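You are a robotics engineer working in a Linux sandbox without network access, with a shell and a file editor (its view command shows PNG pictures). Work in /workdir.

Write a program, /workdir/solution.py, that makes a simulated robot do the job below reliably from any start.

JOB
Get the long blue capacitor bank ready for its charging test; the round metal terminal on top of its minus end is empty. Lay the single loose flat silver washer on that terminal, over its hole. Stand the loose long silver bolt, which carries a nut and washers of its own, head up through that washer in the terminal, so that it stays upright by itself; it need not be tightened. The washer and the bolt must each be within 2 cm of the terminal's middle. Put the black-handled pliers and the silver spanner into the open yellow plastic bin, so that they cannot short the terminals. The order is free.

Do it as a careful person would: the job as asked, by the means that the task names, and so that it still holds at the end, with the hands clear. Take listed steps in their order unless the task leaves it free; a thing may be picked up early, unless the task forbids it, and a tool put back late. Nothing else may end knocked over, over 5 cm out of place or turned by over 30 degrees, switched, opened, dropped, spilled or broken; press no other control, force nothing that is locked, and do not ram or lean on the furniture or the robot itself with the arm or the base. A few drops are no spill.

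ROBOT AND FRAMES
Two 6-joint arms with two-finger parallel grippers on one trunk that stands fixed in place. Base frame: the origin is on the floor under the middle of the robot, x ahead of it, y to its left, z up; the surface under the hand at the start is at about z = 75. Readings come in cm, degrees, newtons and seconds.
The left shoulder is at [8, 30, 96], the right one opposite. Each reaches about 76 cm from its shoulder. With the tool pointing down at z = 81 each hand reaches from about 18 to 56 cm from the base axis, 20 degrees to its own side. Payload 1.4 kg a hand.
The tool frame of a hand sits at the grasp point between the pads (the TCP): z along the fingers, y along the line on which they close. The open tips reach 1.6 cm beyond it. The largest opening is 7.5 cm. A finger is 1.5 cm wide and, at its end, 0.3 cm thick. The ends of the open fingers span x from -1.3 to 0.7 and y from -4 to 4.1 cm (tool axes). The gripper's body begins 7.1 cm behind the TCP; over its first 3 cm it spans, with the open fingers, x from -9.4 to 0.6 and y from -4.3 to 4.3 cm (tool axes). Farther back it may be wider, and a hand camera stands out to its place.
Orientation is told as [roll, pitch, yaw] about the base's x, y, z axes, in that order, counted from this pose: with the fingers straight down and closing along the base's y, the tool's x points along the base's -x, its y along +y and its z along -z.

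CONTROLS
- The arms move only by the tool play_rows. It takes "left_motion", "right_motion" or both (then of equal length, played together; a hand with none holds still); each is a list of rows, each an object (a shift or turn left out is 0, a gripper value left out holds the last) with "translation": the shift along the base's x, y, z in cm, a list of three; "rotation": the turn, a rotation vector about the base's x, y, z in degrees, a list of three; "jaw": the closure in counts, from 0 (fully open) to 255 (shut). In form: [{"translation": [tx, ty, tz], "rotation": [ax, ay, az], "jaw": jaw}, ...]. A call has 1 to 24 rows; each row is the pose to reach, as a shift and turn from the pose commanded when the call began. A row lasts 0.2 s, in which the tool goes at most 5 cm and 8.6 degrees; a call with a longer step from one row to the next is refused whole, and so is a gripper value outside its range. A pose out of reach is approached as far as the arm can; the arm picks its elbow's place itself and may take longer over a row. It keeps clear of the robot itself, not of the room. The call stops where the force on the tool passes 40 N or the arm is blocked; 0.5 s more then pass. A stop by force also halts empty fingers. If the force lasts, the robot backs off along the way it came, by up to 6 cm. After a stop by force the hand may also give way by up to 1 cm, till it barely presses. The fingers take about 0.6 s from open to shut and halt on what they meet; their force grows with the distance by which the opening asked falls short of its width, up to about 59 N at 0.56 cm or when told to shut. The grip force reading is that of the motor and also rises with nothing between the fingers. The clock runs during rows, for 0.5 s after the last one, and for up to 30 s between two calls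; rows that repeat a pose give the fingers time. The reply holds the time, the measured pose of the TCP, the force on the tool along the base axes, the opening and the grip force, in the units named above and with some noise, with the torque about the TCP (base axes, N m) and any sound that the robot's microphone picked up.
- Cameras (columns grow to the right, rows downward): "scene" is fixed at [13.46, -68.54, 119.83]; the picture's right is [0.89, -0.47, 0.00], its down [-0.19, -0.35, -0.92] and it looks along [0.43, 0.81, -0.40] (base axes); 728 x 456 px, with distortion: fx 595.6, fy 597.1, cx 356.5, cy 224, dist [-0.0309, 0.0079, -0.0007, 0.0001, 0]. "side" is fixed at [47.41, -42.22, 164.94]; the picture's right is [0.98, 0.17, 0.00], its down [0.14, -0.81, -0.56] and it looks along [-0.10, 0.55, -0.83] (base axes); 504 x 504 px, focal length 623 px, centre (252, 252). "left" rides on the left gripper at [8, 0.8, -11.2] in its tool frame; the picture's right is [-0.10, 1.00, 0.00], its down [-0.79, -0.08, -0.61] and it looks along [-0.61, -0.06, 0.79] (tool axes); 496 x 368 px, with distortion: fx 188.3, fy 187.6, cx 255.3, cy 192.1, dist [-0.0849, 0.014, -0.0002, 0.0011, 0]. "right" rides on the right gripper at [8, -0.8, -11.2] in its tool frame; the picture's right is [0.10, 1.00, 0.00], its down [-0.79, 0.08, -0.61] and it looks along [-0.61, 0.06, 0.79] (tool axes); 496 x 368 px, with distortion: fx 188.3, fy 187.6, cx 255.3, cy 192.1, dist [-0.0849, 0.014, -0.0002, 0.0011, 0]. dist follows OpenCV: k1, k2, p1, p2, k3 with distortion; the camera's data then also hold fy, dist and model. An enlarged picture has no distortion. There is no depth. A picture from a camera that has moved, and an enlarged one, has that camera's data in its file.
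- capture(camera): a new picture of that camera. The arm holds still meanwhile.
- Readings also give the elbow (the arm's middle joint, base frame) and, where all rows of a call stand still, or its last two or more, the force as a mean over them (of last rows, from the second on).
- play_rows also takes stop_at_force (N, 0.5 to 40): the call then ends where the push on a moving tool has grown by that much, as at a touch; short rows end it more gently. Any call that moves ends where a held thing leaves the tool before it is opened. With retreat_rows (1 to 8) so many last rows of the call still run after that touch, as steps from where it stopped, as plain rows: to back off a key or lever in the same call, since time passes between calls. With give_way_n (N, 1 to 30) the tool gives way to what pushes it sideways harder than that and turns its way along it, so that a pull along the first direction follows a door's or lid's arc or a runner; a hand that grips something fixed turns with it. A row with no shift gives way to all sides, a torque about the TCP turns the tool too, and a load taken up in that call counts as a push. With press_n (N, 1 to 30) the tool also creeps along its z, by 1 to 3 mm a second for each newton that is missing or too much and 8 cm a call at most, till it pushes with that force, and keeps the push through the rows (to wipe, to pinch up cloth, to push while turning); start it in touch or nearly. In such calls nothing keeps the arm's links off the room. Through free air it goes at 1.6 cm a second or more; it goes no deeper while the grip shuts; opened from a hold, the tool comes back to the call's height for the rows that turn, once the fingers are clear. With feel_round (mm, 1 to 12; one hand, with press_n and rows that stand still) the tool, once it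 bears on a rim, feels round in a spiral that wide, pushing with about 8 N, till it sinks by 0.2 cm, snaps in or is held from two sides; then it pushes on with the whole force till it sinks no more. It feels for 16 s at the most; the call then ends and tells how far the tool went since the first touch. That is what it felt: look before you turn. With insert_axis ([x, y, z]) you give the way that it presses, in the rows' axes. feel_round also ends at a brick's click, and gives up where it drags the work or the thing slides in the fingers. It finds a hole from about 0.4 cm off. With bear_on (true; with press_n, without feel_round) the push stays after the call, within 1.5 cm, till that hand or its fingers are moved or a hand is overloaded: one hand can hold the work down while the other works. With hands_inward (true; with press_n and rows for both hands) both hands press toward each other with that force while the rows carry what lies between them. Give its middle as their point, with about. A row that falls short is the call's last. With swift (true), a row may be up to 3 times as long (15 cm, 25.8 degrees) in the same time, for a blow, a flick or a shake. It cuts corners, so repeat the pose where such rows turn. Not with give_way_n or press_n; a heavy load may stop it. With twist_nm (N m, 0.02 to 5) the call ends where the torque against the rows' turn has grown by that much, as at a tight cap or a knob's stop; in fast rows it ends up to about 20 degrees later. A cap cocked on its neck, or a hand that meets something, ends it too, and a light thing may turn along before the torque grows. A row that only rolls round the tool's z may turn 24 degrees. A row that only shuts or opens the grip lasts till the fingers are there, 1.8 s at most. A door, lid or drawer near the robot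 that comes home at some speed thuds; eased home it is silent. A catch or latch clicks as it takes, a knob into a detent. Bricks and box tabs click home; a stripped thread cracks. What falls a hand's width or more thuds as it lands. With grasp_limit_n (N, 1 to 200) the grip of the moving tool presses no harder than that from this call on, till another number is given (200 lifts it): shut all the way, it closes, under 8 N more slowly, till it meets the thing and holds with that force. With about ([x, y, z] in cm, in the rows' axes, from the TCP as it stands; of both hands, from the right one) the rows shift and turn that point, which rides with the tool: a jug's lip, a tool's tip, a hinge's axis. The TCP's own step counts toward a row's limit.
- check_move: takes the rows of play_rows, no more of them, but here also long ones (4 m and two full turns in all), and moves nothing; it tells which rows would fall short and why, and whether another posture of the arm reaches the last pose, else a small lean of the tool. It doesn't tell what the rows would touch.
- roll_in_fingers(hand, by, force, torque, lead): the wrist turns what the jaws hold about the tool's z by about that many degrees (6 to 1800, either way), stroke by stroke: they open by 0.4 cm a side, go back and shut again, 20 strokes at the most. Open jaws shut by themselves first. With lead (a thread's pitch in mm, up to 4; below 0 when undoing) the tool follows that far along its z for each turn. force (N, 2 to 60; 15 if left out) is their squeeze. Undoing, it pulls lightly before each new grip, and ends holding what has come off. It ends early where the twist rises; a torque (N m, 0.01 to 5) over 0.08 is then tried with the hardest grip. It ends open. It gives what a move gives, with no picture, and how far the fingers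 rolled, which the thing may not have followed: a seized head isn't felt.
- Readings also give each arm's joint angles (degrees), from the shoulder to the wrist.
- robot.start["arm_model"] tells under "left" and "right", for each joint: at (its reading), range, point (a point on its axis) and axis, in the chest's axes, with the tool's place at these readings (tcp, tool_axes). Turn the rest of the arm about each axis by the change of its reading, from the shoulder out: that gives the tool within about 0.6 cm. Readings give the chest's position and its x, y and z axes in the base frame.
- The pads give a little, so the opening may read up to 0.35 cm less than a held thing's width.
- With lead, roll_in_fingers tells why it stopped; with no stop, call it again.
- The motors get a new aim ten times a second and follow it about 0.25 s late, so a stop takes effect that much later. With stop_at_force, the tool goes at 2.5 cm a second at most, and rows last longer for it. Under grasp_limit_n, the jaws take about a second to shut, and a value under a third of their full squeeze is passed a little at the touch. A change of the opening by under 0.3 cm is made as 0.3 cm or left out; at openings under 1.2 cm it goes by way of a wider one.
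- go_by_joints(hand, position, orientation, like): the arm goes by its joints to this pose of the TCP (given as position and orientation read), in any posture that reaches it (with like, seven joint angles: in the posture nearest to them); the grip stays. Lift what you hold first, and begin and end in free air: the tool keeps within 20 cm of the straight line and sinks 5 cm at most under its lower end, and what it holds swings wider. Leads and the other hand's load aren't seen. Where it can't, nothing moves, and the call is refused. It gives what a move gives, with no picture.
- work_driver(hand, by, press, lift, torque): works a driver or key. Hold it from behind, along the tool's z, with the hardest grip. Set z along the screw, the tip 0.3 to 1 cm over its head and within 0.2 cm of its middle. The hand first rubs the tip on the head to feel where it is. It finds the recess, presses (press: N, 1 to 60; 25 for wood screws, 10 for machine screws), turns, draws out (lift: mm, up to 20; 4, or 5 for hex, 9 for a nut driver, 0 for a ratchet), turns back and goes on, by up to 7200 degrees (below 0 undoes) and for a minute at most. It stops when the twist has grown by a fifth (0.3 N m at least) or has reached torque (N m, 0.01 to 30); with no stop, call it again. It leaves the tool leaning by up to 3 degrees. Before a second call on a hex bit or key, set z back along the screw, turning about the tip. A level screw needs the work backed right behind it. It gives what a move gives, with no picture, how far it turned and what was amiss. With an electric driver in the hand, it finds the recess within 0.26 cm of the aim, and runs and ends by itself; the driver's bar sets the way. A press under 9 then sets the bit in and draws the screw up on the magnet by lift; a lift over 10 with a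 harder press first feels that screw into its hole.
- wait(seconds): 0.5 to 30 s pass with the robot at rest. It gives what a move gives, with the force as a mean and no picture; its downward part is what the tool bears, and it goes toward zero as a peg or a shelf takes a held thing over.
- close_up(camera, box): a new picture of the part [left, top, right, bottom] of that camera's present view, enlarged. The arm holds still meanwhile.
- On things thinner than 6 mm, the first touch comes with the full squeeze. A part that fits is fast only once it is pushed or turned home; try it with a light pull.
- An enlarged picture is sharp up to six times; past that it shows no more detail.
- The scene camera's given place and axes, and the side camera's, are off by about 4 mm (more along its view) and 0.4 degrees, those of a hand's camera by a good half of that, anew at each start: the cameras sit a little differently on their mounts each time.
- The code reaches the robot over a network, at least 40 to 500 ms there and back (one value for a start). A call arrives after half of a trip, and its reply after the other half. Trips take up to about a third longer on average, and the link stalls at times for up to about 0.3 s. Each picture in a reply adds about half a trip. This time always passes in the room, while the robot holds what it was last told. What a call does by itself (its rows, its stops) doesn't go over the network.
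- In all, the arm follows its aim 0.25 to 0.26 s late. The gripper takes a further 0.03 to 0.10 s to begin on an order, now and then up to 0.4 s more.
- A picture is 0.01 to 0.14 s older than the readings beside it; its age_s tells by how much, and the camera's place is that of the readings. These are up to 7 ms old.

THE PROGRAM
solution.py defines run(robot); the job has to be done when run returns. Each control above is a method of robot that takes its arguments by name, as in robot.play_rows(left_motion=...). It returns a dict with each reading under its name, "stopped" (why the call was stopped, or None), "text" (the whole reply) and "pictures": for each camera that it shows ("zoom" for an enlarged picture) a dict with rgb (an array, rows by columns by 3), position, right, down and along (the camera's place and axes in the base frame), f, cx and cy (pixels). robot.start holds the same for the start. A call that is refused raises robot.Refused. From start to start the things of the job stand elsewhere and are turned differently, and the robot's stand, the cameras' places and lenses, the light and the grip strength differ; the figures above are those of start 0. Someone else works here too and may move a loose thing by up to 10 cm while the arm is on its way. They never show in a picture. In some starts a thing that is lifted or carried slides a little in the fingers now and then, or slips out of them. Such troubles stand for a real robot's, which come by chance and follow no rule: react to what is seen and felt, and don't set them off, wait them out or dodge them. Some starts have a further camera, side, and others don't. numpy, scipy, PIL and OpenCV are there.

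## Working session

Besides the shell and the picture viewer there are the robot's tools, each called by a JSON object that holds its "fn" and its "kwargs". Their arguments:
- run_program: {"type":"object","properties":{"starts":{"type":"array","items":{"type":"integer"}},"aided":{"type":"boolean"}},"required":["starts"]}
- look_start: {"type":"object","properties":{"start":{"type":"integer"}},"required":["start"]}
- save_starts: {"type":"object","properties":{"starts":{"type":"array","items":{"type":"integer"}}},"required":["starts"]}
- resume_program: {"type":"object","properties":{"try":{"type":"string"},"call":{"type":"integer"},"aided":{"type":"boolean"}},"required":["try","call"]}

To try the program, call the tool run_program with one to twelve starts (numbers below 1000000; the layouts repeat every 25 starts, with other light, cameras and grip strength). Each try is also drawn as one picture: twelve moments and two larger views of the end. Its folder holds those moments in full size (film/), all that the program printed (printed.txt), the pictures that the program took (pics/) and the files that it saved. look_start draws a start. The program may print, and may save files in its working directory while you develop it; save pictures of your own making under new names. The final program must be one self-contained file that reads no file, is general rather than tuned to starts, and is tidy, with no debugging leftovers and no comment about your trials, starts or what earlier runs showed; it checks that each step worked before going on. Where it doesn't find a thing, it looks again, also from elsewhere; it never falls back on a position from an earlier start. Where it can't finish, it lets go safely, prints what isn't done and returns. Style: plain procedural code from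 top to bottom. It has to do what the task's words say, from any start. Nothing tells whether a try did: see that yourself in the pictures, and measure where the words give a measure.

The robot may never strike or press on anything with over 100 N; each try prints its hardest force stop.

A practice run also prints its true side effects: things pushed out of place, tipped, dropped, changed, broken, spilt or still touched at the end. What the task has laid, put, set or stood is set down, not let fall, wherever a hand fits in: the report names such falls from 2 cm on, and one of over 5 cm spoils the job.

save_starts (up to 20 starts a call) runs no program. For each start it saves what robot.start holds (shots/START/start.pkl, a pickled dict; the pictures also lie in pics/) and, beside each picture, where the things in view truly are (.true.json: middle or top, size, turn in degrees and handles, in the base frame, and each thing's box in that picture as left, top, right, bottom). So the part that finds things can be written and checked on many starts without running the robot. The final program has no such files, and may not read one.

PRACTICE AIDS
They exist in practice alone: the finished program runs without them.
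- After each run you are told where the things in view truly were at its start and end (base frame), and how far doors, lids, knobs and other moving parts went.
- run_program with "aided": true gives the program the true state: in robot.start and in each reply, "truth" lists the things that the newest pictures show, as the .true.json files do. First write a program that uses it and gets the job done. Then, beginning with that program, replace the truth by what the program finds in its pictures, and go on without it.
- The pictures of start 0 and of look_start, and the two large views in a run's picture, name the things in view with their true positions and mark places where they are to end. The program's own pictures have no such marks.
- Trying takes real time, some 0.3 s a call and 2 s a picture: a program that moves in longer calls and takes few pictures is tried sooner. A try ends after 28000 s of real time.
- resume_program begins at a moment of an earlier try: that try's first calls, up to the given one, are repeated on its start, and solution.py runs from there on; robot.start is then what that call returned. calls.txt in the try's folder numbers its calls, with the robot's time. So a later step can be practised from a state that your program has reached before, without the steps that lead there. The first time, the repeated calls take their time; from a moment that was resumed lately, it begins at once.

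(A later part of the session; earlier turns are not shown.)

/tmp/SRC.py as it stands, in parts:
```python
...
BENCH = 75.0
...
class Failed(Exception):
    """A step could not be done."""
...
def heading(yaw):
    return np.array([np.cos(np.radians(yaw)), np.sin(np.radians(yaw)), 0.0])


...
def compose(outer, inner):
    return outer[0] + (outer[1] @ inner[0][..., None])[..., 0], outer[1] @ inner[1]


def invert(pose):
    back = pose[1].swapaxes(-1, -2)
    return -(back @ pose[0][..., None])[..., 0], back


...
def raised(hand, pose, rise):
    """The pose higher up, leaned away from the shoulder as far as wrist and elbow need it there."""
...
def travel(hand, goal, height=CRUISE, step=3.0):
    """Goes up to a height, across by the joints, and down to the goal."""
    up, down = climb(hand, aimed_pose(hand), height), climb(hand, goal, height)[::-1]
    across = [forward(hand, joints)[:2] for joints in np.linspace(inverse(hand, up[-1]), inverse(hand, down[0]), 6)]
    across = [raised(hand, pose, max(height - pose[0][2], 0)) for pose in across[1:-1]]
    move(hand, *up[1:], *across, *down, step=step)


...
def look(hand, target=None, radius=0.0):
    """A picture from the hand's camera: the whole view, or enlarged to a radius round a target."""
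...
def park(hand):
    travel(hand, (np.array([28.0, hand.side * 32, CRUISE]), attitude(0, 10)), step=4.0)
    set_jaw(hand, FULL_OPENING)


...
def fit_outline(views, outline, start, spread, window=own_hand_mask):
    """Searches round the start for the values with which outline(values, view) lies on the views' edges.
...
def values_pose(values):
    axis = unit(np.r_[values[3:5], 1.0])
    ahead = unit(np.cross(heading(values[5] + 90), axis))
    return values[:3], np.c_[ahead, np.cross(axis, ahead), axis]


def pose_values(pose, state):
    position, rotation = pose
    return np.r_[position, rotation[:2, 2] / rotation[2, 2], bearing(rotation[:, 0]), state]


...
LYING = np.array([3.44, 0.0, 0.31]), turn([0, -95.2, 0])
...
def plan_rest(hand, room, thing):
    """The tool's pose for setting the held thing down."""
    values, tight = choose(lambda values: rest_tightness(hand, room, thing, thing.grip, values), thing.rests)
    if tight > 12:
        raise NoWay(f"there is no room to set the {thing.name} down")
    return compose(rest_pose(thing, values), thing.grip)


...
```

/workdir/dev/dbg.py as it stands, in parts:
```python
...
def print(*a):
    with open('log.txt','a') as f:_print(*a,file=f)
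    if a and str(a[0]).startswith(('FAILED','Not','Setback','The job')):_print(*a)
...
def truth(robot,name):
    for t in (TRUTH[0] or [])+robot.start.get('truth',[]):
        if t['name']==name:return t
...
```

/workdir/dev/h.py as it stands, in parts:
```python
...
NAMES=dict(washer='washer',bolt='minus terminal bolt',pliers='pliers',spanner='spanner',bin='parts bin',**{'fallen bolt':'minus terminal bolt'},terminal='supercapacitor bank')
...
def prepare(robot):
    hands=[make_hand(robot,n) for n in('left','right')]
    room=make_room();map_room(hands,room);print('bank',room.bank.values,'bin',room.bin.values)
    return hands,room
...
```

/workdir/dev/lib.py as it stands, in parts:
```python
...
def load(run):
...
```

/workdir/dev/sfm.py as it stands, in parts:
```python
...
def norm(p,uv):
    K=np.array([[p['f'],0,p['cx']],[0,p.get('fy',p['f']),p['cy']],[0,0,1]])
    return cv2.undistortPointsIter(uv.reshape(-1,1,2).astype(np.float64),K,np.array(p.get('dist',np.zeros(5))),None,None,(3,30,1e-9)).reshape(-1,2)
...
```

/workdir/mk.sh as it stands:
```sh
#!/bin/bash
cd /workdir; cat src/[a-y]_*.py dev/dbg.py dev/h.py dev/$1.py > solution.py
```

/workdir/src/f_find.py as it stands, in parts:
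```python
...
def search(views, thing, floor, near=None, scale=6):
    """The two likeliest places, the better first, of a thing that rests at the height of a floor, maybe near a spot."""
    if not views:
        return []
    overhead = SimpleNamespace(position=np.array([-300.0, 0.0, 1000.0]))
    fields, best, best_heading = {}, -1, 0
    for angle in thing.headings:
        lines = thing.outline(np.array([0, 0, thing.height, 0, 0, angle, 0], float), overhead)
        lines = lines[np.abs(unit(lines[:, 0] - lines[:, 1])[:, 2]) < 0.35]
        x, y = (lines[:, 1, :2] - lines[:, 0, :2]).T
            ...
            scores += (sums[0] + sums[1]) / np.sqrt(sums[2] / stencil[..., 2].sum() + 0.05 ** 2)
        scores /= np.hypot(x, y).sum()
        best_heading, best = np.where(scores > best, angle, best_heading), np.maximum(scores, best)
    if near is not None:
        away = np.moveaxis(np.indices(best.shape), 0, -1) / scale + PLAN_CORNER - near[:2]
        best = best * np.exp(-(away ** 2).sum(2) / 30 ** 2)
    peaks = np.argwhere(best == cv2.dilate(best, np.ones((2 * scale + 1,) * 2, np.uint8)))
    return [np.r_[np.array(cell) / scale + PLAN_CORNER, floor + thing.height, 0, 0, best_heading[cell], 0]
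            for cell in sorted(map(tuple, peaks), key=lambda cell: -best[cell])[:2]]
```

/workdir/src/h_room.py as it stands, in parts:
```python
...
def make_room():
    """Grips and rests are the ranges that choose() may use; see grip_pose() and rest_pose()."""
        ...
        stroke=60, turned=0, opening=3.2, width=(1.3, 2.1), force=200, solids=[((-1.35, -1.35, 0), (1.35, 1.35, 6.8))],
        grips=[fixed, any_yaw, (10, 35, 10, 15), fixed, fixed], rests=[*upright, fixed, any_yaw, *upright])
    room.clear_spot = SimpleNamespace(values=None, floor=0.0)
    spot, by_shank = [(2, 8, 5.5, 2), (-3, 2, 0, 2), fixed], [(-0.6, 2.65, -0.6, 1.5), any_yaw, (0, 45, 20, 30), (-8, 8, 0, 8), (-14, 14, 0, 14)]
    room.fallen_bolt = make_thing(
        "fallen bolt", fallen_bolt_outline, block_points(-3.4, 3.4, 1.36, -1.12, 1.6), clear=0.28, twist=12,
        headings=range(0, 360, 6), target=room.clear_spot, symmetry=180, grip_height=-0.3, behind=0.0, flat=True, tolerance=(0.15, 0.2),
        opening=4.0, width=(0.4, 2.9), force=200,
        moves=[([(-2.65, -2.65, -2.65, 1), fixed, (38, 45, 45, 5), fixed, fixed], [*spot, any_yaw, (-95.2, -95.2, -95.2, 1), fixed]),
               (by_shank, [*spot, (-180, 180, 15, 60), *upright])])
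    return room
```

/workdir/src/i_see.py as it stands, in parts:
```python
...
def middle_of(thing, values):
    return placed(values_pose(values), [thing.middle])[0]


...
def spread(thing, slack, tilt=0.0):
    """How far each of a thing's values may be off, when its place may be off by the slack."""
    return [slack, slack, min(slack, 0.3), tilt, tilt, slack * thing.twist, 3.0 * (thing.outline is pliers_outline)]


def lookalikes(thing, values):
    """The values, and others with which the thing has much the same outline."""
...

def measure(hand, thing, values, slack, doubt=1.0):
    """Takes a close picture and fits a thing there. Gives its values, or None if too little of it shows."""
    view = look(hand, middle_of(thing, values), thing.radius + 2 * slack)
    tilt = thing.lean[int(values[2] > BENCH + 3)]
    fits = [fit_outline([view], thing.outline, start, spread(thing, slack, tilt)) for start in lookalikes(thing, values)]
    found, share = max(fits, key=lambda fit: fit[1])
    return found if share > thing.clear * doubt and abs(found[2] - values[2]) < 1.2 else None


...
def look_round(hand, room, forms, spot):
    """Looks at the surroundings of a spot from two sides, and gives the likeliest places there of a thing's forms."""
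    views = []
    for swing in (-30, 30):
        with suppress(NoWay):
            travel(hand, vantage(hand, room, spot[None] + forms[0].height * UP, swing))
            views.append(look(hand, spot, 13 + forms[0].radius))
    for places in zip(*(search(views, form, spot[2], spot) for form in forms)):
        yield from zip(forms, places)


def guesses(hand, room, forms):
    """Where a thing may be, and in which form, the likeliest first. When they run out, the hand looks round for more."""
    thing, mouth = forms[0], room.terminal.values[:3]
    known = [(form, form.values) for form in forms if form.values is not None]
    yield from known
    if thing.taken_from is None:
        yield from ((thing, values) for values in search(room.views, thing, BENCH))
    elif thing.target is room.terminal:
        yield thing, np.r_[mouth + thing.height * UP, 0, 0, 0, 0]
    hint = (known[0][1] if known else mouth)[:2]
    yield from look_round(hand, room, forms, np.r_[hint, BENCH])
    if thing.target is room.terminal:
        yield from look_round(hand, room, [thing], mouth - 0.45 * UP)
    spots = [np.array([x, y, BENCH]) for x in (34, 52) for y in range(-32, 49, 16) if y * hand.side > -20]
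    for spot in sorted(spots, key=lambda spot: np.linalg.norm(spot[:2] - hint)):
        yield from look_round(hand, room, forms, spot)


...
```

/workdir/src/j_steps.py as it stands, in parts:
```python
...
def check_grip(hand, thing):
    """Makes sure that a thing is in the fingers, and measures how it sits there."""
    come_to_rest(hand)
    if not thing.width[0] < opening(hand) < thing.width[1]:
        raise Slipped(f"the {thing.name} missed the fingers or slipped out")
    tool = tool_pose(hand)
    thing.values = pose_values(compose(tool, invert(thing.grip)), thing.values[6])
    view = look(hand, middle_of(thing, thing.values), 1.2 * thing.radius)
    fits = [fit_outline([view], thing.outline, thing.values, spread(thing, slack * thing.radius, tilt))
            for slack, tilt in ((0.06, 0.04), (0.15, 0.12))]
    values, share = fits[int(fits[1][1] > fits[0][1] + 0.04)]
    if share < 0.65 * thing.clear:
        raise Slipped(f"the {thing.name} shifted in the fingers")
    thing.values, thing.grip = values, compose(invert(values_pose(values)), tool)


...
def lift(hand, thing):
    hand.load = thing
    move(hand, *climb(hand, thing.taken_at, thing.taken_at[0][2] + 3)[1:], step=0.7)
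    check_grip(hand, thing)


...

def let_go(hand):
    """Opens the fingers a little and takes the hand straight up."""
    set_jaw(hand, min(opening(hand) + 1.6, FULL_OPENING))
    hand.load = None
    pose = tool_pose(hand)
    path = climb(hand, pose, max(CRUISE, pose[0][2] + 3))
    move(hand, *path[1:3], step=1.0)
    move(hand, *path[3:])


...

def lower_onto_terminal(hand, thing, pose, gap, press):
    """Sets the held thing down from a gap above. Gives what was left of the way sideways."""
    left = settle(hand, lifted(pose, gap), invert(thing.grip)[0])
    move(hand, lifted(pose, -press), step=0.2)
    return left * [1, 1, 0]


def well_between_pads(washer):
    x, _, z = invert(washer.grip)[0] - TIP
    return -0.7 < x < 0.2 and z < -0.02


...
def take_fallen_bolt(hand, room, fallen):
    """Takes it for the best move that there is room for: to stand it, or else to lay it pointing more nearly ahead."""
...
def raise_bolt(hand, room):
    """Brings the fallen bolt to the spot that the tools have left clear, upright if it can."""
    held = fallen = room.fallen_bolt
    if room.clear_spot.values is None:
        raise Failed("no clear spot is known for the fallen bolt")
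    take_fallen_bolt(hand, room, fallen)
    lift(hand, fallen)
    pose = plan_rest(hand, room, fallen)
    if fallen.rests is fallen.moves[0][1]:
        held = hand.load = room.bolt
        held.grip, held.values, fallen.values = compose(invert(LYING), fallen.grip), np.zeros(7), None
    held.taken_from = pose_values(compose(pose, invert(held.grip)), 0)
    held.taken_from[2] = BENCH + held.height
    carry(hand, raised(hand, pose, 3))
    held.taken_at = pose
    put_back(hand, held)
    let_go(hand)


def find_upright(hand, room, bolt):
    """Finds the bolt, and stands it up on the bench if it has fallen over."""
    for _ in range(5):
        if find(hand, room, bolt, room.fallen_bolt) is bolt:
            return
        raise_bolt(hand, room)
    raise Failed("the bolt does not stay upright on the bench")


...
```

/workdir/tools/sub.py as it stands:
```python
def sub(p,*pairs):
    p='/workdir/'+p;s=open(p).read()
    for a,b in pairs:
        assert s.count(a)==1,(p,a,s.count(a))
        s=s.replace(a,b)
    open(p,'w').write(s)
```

View /workdir/pics/m.png

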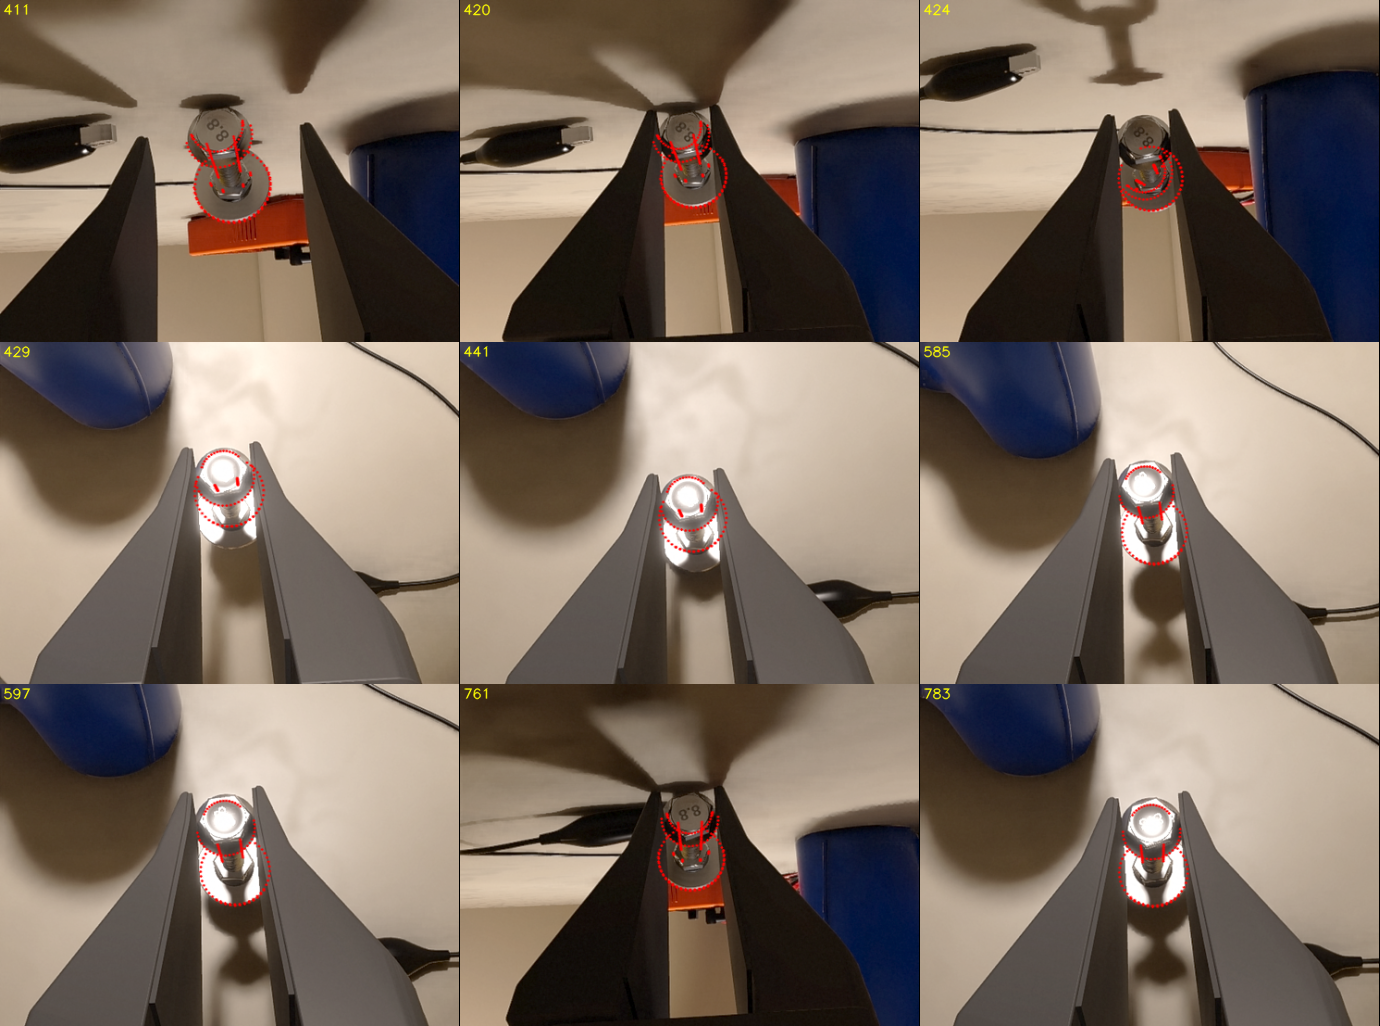

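```bash
cd /workdir; python3 - <<'E'
exec(open('tools/sub.py').read())
sub('src/f_find.py',
("The two likeliest places, the better first, of a thing","The likeliest places, the best first, of a thing"),
("key=lambda cell: -best[cell])[:2]]","key=lambda cell: -best[cell])[:16]]"))
sub('src/i_see.py',
('''def measure(hand, thing, values, slack, doubt=1.0):
    """Takes a close picture and fits a thing there. Gives its values, or None if too little of it shows."""
    view = look(hand, middle_of(thing, values), thing.radius + 2 * slack)
    tilt = thing.lean[int(values[2] > BENCH + 3)]
    fits = [fit_outline([view], thing.outline, start, spread(thing, slack, tilt)) for start in lookalikes(thing, values)]
    found, share = max(fits, key=lambda fit: fit[1])
''','''def fit_thing(views, thing, values, slack):
    """Fits a thing near a place. Gives its values and the share of its outline that shows."""
    doubts = spread(thing, slack, thing.lean[int(values[2] > BENCH + 3)])
    fits = [fit_outline(views, thing.outline, start, doubts) for start in lookalikes(thing, values)]
    return max(fits, key=lambda fit: fit[1])


def measure(hand, thing, values, slack, doubt=1.0):
    """Takes a close picture and fits a thing there. Gives its values, or None if too little of it shows."""
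    view = look(hand, middle_of(thing, values), thing.radius + 2 * slack)
    found, share = fit_thing([view], thing, values, slack)
'''),
('''    for places in zip(*(search(views, form, spot[2], spot) for form in forms)):
        yield from zip(forms, places)
''','''    places = [(form, values) for form in forms for values in search(views, form, spot[2], spot)]
    return sorted(places, key=lambda place: -fit_thing(views, *place, 0.4)[1] / place[0].clear)[:2]
'''),
("for values in search(room.views, thing, BENCH))","for values in search(room.views, thing, BENCH)[:2])"))
s=open('src/j_steps.py').read()
a=s.index('    held = fallen = room.fallen_bolt');b=s.index('def find_upright')
s=s[:a]+'''    fallen = room.fallen_bolt
    if room.clear_spot.values is None:
        raise Failed("no clear spot is known for the fallen bolt")
    take_fallen_bolt(hand, room, fallen)
    lift(hand, fallen)
    pose = plan_rest(hand, room, fallen)
    travel(hand, raised(hand, pose, 3), step=2.5)
    set_down(hand, fallen, pose, 1.2, 0.0)
    place = compose(pose, invert(fallen.grip))
    if place[1][2, 2] > 0.5:
        fallen.values = pose_values(place, 0)
    else:
        fallen.values, room.bolt.values = None, pose_values(compose(place, LYING), 0)
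    let_go(hand)


'''+s[b:]
s=s.replace('lower_onto_terminal','set_down')
a=s.index('def set_down');b=s.index('def well_between')
fn=s[a:b];s=s[:a]+s[b:]
s=s.replace('def let_go(hand):',fn+'def let_go(hand):')
open('src/j_steps.py','w').write(s)
sub('src/j_steps.py',
('''    thing.values, thing.grip = values, compose(invert(values_pose(values)), tool)
''','''    if thing.outline is fallen_bolt_outline:                # seen end-on, it shows no more than its heading
        values[:5] = thing.values[:5]
    thing.values, thing.grip = values, compose(invert(values_pose(values)), tool)
'''))
sub('src/h_room.py',("(-2.65, -2.65, -2.65, 1)","(-2.3, -2.3, -2.3, 1)"))
E
cat > /tmp/s4.py <<'E'
exec(open('/workdir/dev/lib.py').read())
room=make_room()
N=dict(washer='washer',bolt='minus terminal bolt',pliers='pliers',spanner='spanner')
for run in sys.argv[1:]:
  d=load(run);V=d['views']
  for i,(a,b) in enumerate(zip(V,V[1:-1])):
    if not(a.tag==b.tag=='' and a.target is not None and b.target is not None and np.allclose(a.target,b.target) and b.call-a.call<5):continue
    name=V[i+2].tag
    if name not in N:continue
    f=getattr(room,name);T=[t for v in V[i:] for t in v.truth or [] if t['name']==N[name]]
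    if not T:continue
    c=np.array(T[0]['centre']);fl=a.target[2]
    out=[]
    for g in search([a,b],f,fl,a.target):
        x,q=fit_thing([a,b],f,g,.4)
        out.append('%s%.2f'%('*' if np.linalg.norm((middle_of(f,x)-c)[:2])<1.5 else '',q))
    print(run,name,a.call,a.target.round(),c,' '.join(out),flush=True)
E
timeout 570 python3 /tmp/s4.py 036_start9 036_start11 036_start18 037_start23 $(ls runs | grep -E "^03[1-5]_") 2>&1 | cut -c1-190
```

```text
031_start3 washer 191 [51. 18. 75.] [58.  10.  75.1] 0.17 0.10 0.23 0.10 0.16 0.05 0.09 0.04 0.12 0.10 0.22 0.04 0.05 0.08 0.20 0.04
031_start4 spanner 161 [ 31. -20.  75.] [ 22.3 -16.5   0.4] 0.24 0.17 0.15 0.24 0.24 0.25 0.28 0.17 0.24 0.17 0.24 0.25 0.22 0.24 0.30 0.24
031_start4 spanner 173 [ 34. -16.  75.] [ 22.3 -16.5   0.4] 0.18 0.23 0.24 0.23 0.23 0.25 0.23 0.23 0.24 0.23 0.25 0.23 0.22 0.23 0.23 0.13
031_start4 spanner 185 [ 34. -32.  75.] [ 22.3 -16.5   0.4] 0.28 0.36 0.27 0.28 0.29 0.27 0.27 0.16 0.19 0.20 0.30 0.23 0.13 0.17 0.16 0.21
031_start4 spanner 295 [ 42. -20.  75.] [ 22.3 -16.5   0.4] 0.31 0.30 0.32 0.20 0.31 0.21 0.07 0.11 0.20 0.20 0.24 0.25 0.26 0.31 0.22 0.08
031_start4 spanner 308 [ 34. -16.  75.] [ 22.3 -16.5   0.4] 0.24 0.23 0.24 0.23 0.22 0.22 0.23 0.23 0.23 0.18 0.25 0.23 0.22 0.27 0.25 0.24
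031_start4 spanner 320 [ 52. -16.  75.] [ 22.3 -16.5   0.4] 0.20 0.20 0.20 0.21 0.20 0.16 0.20 0.14 0.20 0.13 0.21 0.22 0.17 0.17 0.19 0.23
031_start4 spanner 333 [ 34. -32.  75.] [ 22.3 -16.5   0.4] 0.29 0.35 0.27 0.29 0.30 0.29 0.25 0.15 0.29 0.19 0.13 0.21 0.29 0.08 0.21 0.19
031_start4 spanner 447 [ 42. -20.  75.] [ 22.3 -16.5   0.4] 0.25 0.17 0.23 0.17 0.18 0.19 0.21 0.21 0.21 0.20 0.20 0.22 0.22 0.19 0.09 0.11
031_start4 spanner 459 [ 34. -16.  75.] [ 22.3 -16.5   0.4] 0.23 0.24 0.23 0.24 0.22 0.24 0.23 0.23 0.17 0.23 0.25 0.23 0.21 0.24 0.23 0.24
031_start4 spanner 471 [ 52. -16.  75.] [ 22.3 -16.5   0.4] 0.23 0.23 0.21 0.23 0.23 0.23 0.19 0.14 0.16 0.20 0.15 0.14 0.13 0.12 0.14 0.17
031_start4 spanner 483 [ 34. -32.  75.] [ 22.3 -16.5   0.4] 0.29 0.34 0.27 0.26 0.28 0.28 0.26 0.22 0.28 0.18 0.27 0.29 0.16 0.19 0.21 0.16
031_start4 spanner 495 [ 52. -32.  75.] [ 22.3 -16.5   0.4] 0.29 0.11 0.10 0.09 0.08 0.26 0.30 0.21 0.28 0.18 0.18 0.30 0.32 0.32 0.17 0.10
031_start4 spanner 507 [34.  0. 75.] [ 22.3 -16.5   0.4] 0.25 0.25 0.26 0.25 0.26 0.26 0.26 0.25 0.28 0.29 0.24 0.24 0.22 0.23 0.22 0.24
031_start4 spanner 519 [52.  0. 75.] [ 22.3 -16.5   0.4] 0.19 0.17 0.16 0.16 0.16 0.13 0.16 0.16 0.11 0.23 0.16 0.28 0.15 0.15 0.12 0.12
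031_start4 spanner 531 [34. 16. 75.] [ 22.3 -16.5   0.4] 0.25 0.25 0.23 0.23 0.25 0.20 0.24 0.10 0.28 0.27 0.24 0.14 0.06 0.27 0.10 0.09
031_start4 spanner 543 [52. 16. 75.] [ 22.3 -16.5   0.4] 0.19 0.19 0.19 0.18 0.16 0.19 0.13 0.13 0.25 0.22 0.13 0.17 0.18 0.15 0.13 0.20
031_start4 spanner 652 [ 42. -20.  75.] [ 22.3 -16.5   0.4] 0.25 0.15 0.24 0.23 0.22 0.20 0.22 0.09 0.17 0.17 0.26 0.17 0.14 0.14 0.13 0.23
031_start4 spanner 664 [ 34. -16.  75.] [ 22.3 -16.5   0.4] 0.17 0.17 0.24 0.26 0.18 0.22 0.22 0.18 0.26 0.28 0.28 0.20 0.23 0.23 0.12 0.23
031_start4 spanner 676 [ 52. -16.  75.] [ 22.3 -16.5   0.4] 0.07 0.06 0.17 0.08 0.08 0.16 0.14 0.18 0.07 0.07 0.17 0.18 0.08 0.15 0.19 0.20
031_start4 spanner 689 [34.  0. 75.] [ 22.3 -16.5   0.4] 0.28 0.23 0.28 0.28 0.20 0.26 0.27 0.23 0.23 0.25 0.27 0.16 0.21 0.17 0.15 0.13
031_start4 spanner 701 [52.  0. 75.] [ 22.3 -16.5   0.4] 0.10 0.13 0.10 0.16 0.12 0.20 0.20 0.10 0.13 0.15 0.24 0.12 0.09 0.13 0.20 0.10
031_start4 spanner 713 [34. 16. 75.] [ 22.3 -16.5   0.4] 0.29 0.27 0.27 0.26 0.27 0.29 0.28 0.28 0.28 0.26 0.29 0.26 0.33 0.32 0.31 0.29
031_start4 spanner 726 [52. 16. 75.] [ 22.3 -16.5   0.4] 0.22 0.22 0.23 0.24 0.21 0.29 0.11 0.12 0.11 0.20 0.14 0.17 0.11 0.21 0.21 0.16
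031_start4 spanner 738 [34. 32. 75.] [ 22.3 -16.5   0.4] 0.27 0.23 0.23 0.23 0.23 0.24 0.23 0.23 0.25 0.27 0.23 0.23 0.24 0.03 0.24 0.03
031_start4 spanner 750 [52. 32. 75.] [ 22.3 -16.5   0.4] 0.09 0.28 0.18 0.09 0.26 0.29 0.17 0.11 0.30 0.14 0.11 0.09 0.05 0.07 0.13 0.25
031_start4 spanner 762 [34. 48. 75.] [ 22.3 -16.5   0.4] 0.25 0.24 0.25 0.24 0.23 0.24 0.27 0.27 0.24 0.16 0.23 0.22 0.18 0.21 0.07 0.22
031_start4 spanner 775 [52. 48. 75.] [ 22.3 -16.5   0.4] 0.23 0.23 0.25 0.23 0.25 0.19 0.19 0.10 0.12 0.17 0.13 0.17 0.18 0.11 0.13 0.14
031_start7 washer 352 [46.  8. 75.] [43.9  9.2 89.2] 0.16 0.12 0.16 0.12 0.05 0.14 0.07 0.02 0.18 0.06 0.05 *0.03 0.10 0.11 0.09 0.10
031_start7 washer 364 [52. 16. 75.] [43.9  9.2 89.2] 0.11 0.20 0.18 0.20 0.19 0.20 0.18 0.06 0.08 0.08 0.24 0.04 0.06 0.14 0.15 0.11
031_start7 washer 376 [52.  0. 75.] [43.9  9.2 89.2] 0.18 0.19 0.21 0.07 0.10 0.14 0.02 0.10 0.10 0.02 0.13 0.09 0.13 0.08 0.03 0.08
031_start7 washer 388 [34. 16. 75.] [43.9  9.2 89.2] 0.24 0.17 0.10 0.14 0.19 0.12 *0.07 0.08 0.08 0.12 0.04 0.13 0.05 0.04 0.17 0.14
031_start7 washer 401 [34.  0. 75.] [43.9  9.2 89.2] 0.09 0.10 0.12 0.13 0.10 0.14 0.09 *0.08 0.12 0.03 0.04 0.06 0.05 0.11 0.10 0.11
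031_start7 washer 413 [52. 32. 75.] [43.9  9.2 89.2] 0.29 0.14 0.09 0.09 0.11 0.16 0.17 0.16 0.27 0.17 0.10 0.17 0.15 0.06 0.16 0.23
031_start7 washer 426 [ 52. -16.  75.] [43.9  9.2 89.2] 0.11 0.13 0.15 0.05 0.15 0.12 0.10 0.11 0.05 0.11 0.05 0.12 0.12 0.06 0.05 0.07
031_start7 washer 439 [34. 32. 75.] [43.9  9.2 89.2] 0.15 0.08 0.06 0.09 0.07 0.09 0.12 0.12 0.15 0.09 0.08 0.17 0.11 0.12 0.10 0.18
031_start7 washer 453 [ 34. -16.  75.] [43.9  9.2 89.2] 0.07 0.02 0.07 0.16 0.05 0.07 0.12 0.09 0.07 0.09 0.16 0.08 0.06 0.06 0.09 0.10
031_start7 washer 465 [52. 48. 75.] [43.9  9.2 89.2] 0.26 0.21 0.28 0.14 0.15 0.18 0.18 0.14 0.07 0.27 0.09 0.13 0.20 0.21 0.09 0.28
031_start7 washer 477 [34. 48. 75.] [43.9  9.2 89.2] 0.13 0.06 0.06 0.06 0.14 0.03 0.08 0.02 0.08 0.11 0.13 0.03 0.14 0.07 0.18 0.13
031_start7 washer 589 [46.  8. 75.] [43.9  9.2 89.2] 0.01 *0.11 0.10 0.09 0.02 0.01 0.09 0.15 0.26 0.03 0.02 0.14 0.04 0.07 0.26 0.14
031_start7 washer 598 [52. 16. 75.] [43.9  9.2 89.2] 0.25 0.24 0.28 0.23 0.16 0.05 0.28 0.12 0.06 0.04 0.19 0.21 0.06 0.12 0.05 0.24
031_start7 washer 610 [52.  0. 75.] [43.9  9.2 89.2] 0.05 0.28 0.14 0.15 0.04 0.09 0.04 0.10 0.12 0.10 0.03 0.04 0.14 0.04 0.14 0.05
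031_start7 washer 622 [34. 16. 75.] [43.9  9.2 89.2] 0.09 0.12 0.16 0.16 0.08 0.15 0.22 0.08 0.11 0.08 0.11 0.09 0.11 0.12 0.09 *0.10
031_start7 washer 634 [34.  0. 75.] [43.9  9.2 89.2] 0.06 0.02 0.10 0.04 0.05 0.15 0.10 0.13 0.04 0.17 0.07 0.13 0.15 0.16 0.07 0.15
031_start7 washer 646 [ 52. -16.  75.] [43.9  9.2 89.2] 0.24 0.05 0.14 0.12 0.07 0.09 0.05 0.04 0.01 0.09 0.09 0.11 0.12 0.14 0.05 0.07
031_start7 washer 658 [ 34. -16.  75.] [43.9  9.2 89.2] 0.09 0.11 0.14 0.05 0.02 0.08 0.03 0.18 0.18 0.08 0.06 0.08 0.10 0.18 0.11 0.10
031_start7 washer 670 [ 52. -32.  75.] [43.9  9.2 89.2] 0.04 0.16 0.04 0.25 0.01 0.02 0.09 0.04 0.02 0.06 0.19 0.08 0.02 0.04 0.04 0.25
031_start7 washer 682 [ 34. -32.  75.] [43.9  9.2 89.2] 0.16 0.03 0.05 0.08 0.04 0.07 0.17 0.05 0.04 0.26 0.02 0.07 0.04 0.03 0.10 0.15
031_start7 washer 793 [46.  8. 75.] [43.9  9.2 89.2] 0.15 0.14 0.16 0.06 *0.04 0.05 0.10 0.11 0.06 0.05 0.14 0.10 0.16 0.08 0.12 0.18
031_start7 washer 805 [52. 16. 75.] [43.9  9.2 89.2] 0.19 0.21 0.17 0.08 0.19 0.05 0.15 0.22 0.17 0.18 0.08 0.06 0.07 0.14 0.13 0.14
031_start7 washer 817 [52.  0. 75.] [43.9  9.2 89.2] 0.19 0.18 0.20 0.14 0.08 0.10 0.08 0.07 0.13 0.07 0.02 0.04 *0.05 0.10 0.09 0.04
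031_start7 washer 829 [34. 16. 75.] [43.9  9.2 89.2] 0.23 0.07 0.07 0.17 0.09 0.19 0.11 0.14 *0.07 0.04 0.12 0.17 0.13 0.09 0.07 0.13
031_start7 washer 841 [34.  0. 75.] [43.9  9.2 89.2] 0.09 0.06 0.11 0.16 0.09 0.12 *0.07 0.05 0.11 0.10 0.29 0.10 0.06 0.06 0.04 0.14
031_start8 spanner 133 [ 54. -11.  75.] [ 54.2 -11.   75.8] 0.16 *0.26 0.07 0.10 0.09 0.11 *0.26 0.20 *0.23 0.19 0.11 *0.27 0.09 0.10 0.07 0.10
031_start8 spanner 146 [ 52. -16.  75.] [ 54.2 -11.   75.8] *0.31 0.16 0.12 0.09 0.14 0.14 *0.24 0.19 *0.31 *0.24 0.18 0.10 0.08 0.07 0.13 0.06
031_start8 spanner 160 [52.  0. 75.] [ 54.2 -11.   75.8] 0.12 *0.21 0.10 0.11 0.12 0.14 0.09 *0.21 0.10 0.16 0.12 0.12 0.18 0.10 0.14 0.34
031_start8 spanner 173 [ 34. -16.  75.] [ 54.2 -11.   75.8] 0.22 0.23 0.22 0.15 0.22 0.14 0.24 0.22 0.23 0.22 0.23 0.14 0.23 0.24 0.22 0.27
031_start8 spanner 186 [ 52. -32.  75.] [ 54.2 -11.   75.8] 0.30 0.29 0.22 0.25 0.16 0.28 0.16 0.25 0.27 0.18 0.25 0.16 0.22 0.29 0.20 0.16
031_start8 spanner 199 [34.  0. 75.] [ 54.2 -11.   75.8] 0.24 0.27 0.24 0.24 0.21 0.23 0.19 0.20 0.27 0.21 0.22 0.24 0.25 0.26 0.06 0.22
031_start8 spanner 211 [52. 16. 75.] [ 54.2 -11.   75.8] 0.20 0.22 0.22 0.25 0.21 0.10 0.20 0.19 0.13 0.16 0.14 0.18 0.22 0.14 0.17 0.17
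031_start8 spanner 223 [ 34. -32.  75.] [ 54.2 -11.   75.8] 0.24 0.28 0.27 0.25 0.24 0.27 0.28 0.25 0.31 0.24 0.24 0.05 0.25 0.25 0.24 0.05
031_start8 spanner 236 [34. 16. 75.] [ 54.2 -11.   75.8] 0.21 0.19 0.18 0.26 0.25 0.27 0.29 0.20 0.22 0.29 0.26 0.23 0.24 0.11 0.11 0.10
031_start8 spanner 347 [ 54. -11.  75.] [ 54.2 -11.   75.8] 0.22 0.20 0.21 0.19 0.19 0.19 0.17 0.18 0.19 0.23 0.22 0.16 0.30 0.22 0.30 0.30
031_start8 spanner 359 [ 52. -16.  75.] [ 54.2 -11.   75.8] 0.20 0.13 0.13 0.19 0.17 0.19 0.18 0.16 0.10 0.13 0.12 0.17 0.15 0.13 0.14 0.07
031_start8 spanner 371 [52.  0. 75.] [ 54.2 -11.   75.8] 0.17 0.15 0.07 0.16 0.20 0.14 0.17 0.16 0.13 0.17 0.20 0.14 0.13 0.16 0.11 0.23
031_start8 spanner 384 [ 34. -16.  75.] [ 54.2 -11.   75.8] 0.11 0.11 0.16 0.19 0.13 0.15 0.22 0.18 0.13 0.12 0.14 0.13 0.10 0.08 0.08 0.18
031_start8 spanner 396 [34.  0. 75.] [ 54.2 -11.   75.8] 0.29 0.30 0.30 0.29 0.22 0.28 0.23 0.22 0.19 0.22 0.12 0.08 0.11 0.19 0.19 0.10
031_start8 spanner 408 [52. 16. 75.] [ 54.2 -11.   75.8] 0.20 0.18 0.14 0.23 0.13 0.26 0.24 0.16 0.24 0.21 0.20 0.22 0.22 0.25 0.25 0.15
031_start8 spanner 420 [34. 16. 75.] [ 54.2 -11.   75.8] 0.19 0.26 0.27 0.22 0.24 0.20 0.28 0.24 0.22 0.28 0.24 0.21 0.23 0.17 0.18 0.21
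031_start8 spanner 434 [52. 32. 75.] [ 54.2 -11.   75.8] 0.32 0.20 0.19 0.12 0.31 0.15 0.11 0.32 0.16 0.12 0.13 0.16 0.32 0.12 0.32 0.32
031_start8 spanner 446 [34. 32. 75.] [ 54.2 -11.   75.8] 0.27 0.25 0.23 0.25 0.24 0.09 0.23 0.23 0.26 0.24 0.23 0.24 0.24 0.25 0.03 0.10
031_start8 spanner 458 [52. 48. 75.] [ 54.2 -11.   75.8] 0.25 0.25 0.13 0.25 0.25 0.11 0.11 0.20 0.13 0.13 0.13 0.13 0.31 0.08 0.13 0.12
031_start8 spanner 569 [52. 16. 75.] [ 54.2 -11.   75.8] 0.21 0.24 0.23 0.27 0.22 0.10 0.20 0.18 0.20 0.23 0.15 0.16 0.21 0.18 0.14 0.17
031_start8 spanner 581 [52.  0. 75.] [ 54.2 -11.   75.8] 0.11 0.12 0.11 0.11 *0.21 0.28 0.07 0.15 0.13 0.15 0.11 0.13 0.12 0.12 0.11 0.07
031_start8 spanner 593 [34. 16. 75.] [ 54.2 -11.   75.8] 0.18 0.21 0.25 0.21 0.20 0.26 0.22 0.25 0.11 0.28 0.10 0.25 0.23 0.24 0.26 0.26
031_start8 spanner 605 [34.  0. 75.] [ 54.2 -11.   75.8] 0.25 0.27 0.24 0.23 0.20 0.20 0.20 0.23 0.24 0.25 0.22 0.24 0.24 0.07 0.23 0.13
031_start8 spanner 618 [ 52. -16.  75.] [ 54.2 -11.   75.8] 0.10 0.12 *0.27 0.13 0.14 0.09 0.13 0.13 0.07 0.13 0.06 0.16 0.12 *0.21 *0.21 0.15
031_start8 spanner 630 [ 34. -16.  75.] [ 54.2 -11.   75.8] 0.23 0.24 0.25 0.10 0.23 0.22 0.21 0.23 0.22 0.09 0.25 0.22 0.10 0.25 0.27 0.10
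031_start8 spanner 642 [ 52. -32.  75.] [ 54.2 -11.   75.8] 0.29 0.28 0.23 0.15 0.29 0.29 0.14 0.29 0.05 0.16 0.25 0.18 0.05 0.17 0.17 0.29
031_start8 spanner 654 [ 34. -32.  75.] [ 54.2 -11.   75.8] 0.25 0.25 0.28 0.24 0.26 0.27 0.28 0.24 0.23 0.24 0.27 0.26 0.27 0.31 0.22 0.25
034_start9 bolt 450 [29. 25. 75.] [24.7 28.6  3.4] 0.11 0.12 0.11 0.15 0.12 0.08 0.19 0.12 0.14 0.06 0.14 0.10 0.07 0.12 0.13 0.09
034_start9 bolt 463 [34. 32. 75.] [24.7 28.6  3.4] 0.05 0.08 0.08 0.10 0.10 0.10 0.12 0.13 0.11 0.11 0.06 0.09 0.10 0.04 0.15 0.12
034_start9 bolt 477 [34. 16. 75.] [24.7 28.6  3.4] 0.12 0.11 0.09 0.14 0.10 0.10 0.10 0.10 0.11 0.11 0.13 0.08 0.09 0.06 0.10 0.18
034_start9 bolt 489 [34. 48. 75.] [24.7 28.6  3.4] 0.07 0.04 0.10 0.08 0.11 0.14 0.06 0.12 0.13 0.08 0.12 0.07 0.12 0.11 0.10 0.10
034_start9 bolt 502 [52. 32. 75.] [24.7 28.6  3.4] 0.20 0.20 0.15 0.06 0.17 0.18 0.18 0.20 0.18 0.10 0.17 0.13 0.18 0.10 0.13 0.05
034_start9 bolt 514 [52. 16. 75.] [24.7 28.6  3.4] 0.13 0.13 0.11 0.08 0.10 0.23 0.12 0.18 0.07 0.01 0.06 0.18 0.13 0.13 0.13 0.08
034_start9 bolt 526 [34.  0. 75.] [24.7 28.6  3.4] 0.12 0.02 0.12 0.09 0.09 0.11 0.11 0.12 0.08 0.10 0.07 0.14 0.13 0.06 0.04 0.04
034_start9 bolt 538 [52. 48. 75.] [24.7 28.6  3.4] 0.26 0.11 0.19 0.18 0.18 0.14 0.15 0.06 0.15 0.10 0.14 0.12 0.10 0.14 0.12 0.10
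034_start9 bolt 550 [52.  0. 75.] [24.7 28.6  3.4] 0.02 0.11 0.09 0.10 0.11 0.12 0.08 0.10 0.16 0.09 0.01 0.13 0.15 0.11 0.11 0.14
```

```bash
cd /workdir; grep -c "fit_thing" src/i_see.py; grep -c "set_down" src/j_steps.py; cat > dev/k6.py <<'E'
_search=search
LAST=[None]
def search(*a,**k):
    out=_search(*a,**k);LAST[0]=out;return out
def go(robot):
    hands,room=prepare(robot);rnd=np.random.default_rng(int(robot.start['left_position'][0]*100));res=[]
    for thing in (room.spanner,room.pliers,room.washer,room.bolt):
        c=np.array(truth(robot,NAMES[thing.name])['centre']);h=hands[int(c[1]<0 or thing.target is room.bin)]
        for k in range(2):
            spot=np.r_[(c+9*heading(rnd.uniform(-180,180)))[:2],BENCH];spot[0]=max(spot[0],28)
            out=look_round(h,room,[thing],spot)
            hit=lambda v:np.linalg.norm((middle_of(thing,v)-c)[:2])<1.2
            res.append('%s old %s new %s'%(thing.name,[i for i,v in enumerate(LAST[0]) if hit(v)][:1],[i for i,(f,v) in enumerate(out) if hit(v)][:1]))
        park(h)
    print('The job','; '.join(res))
E
./mk.sh k6
```

```text
3
4
```

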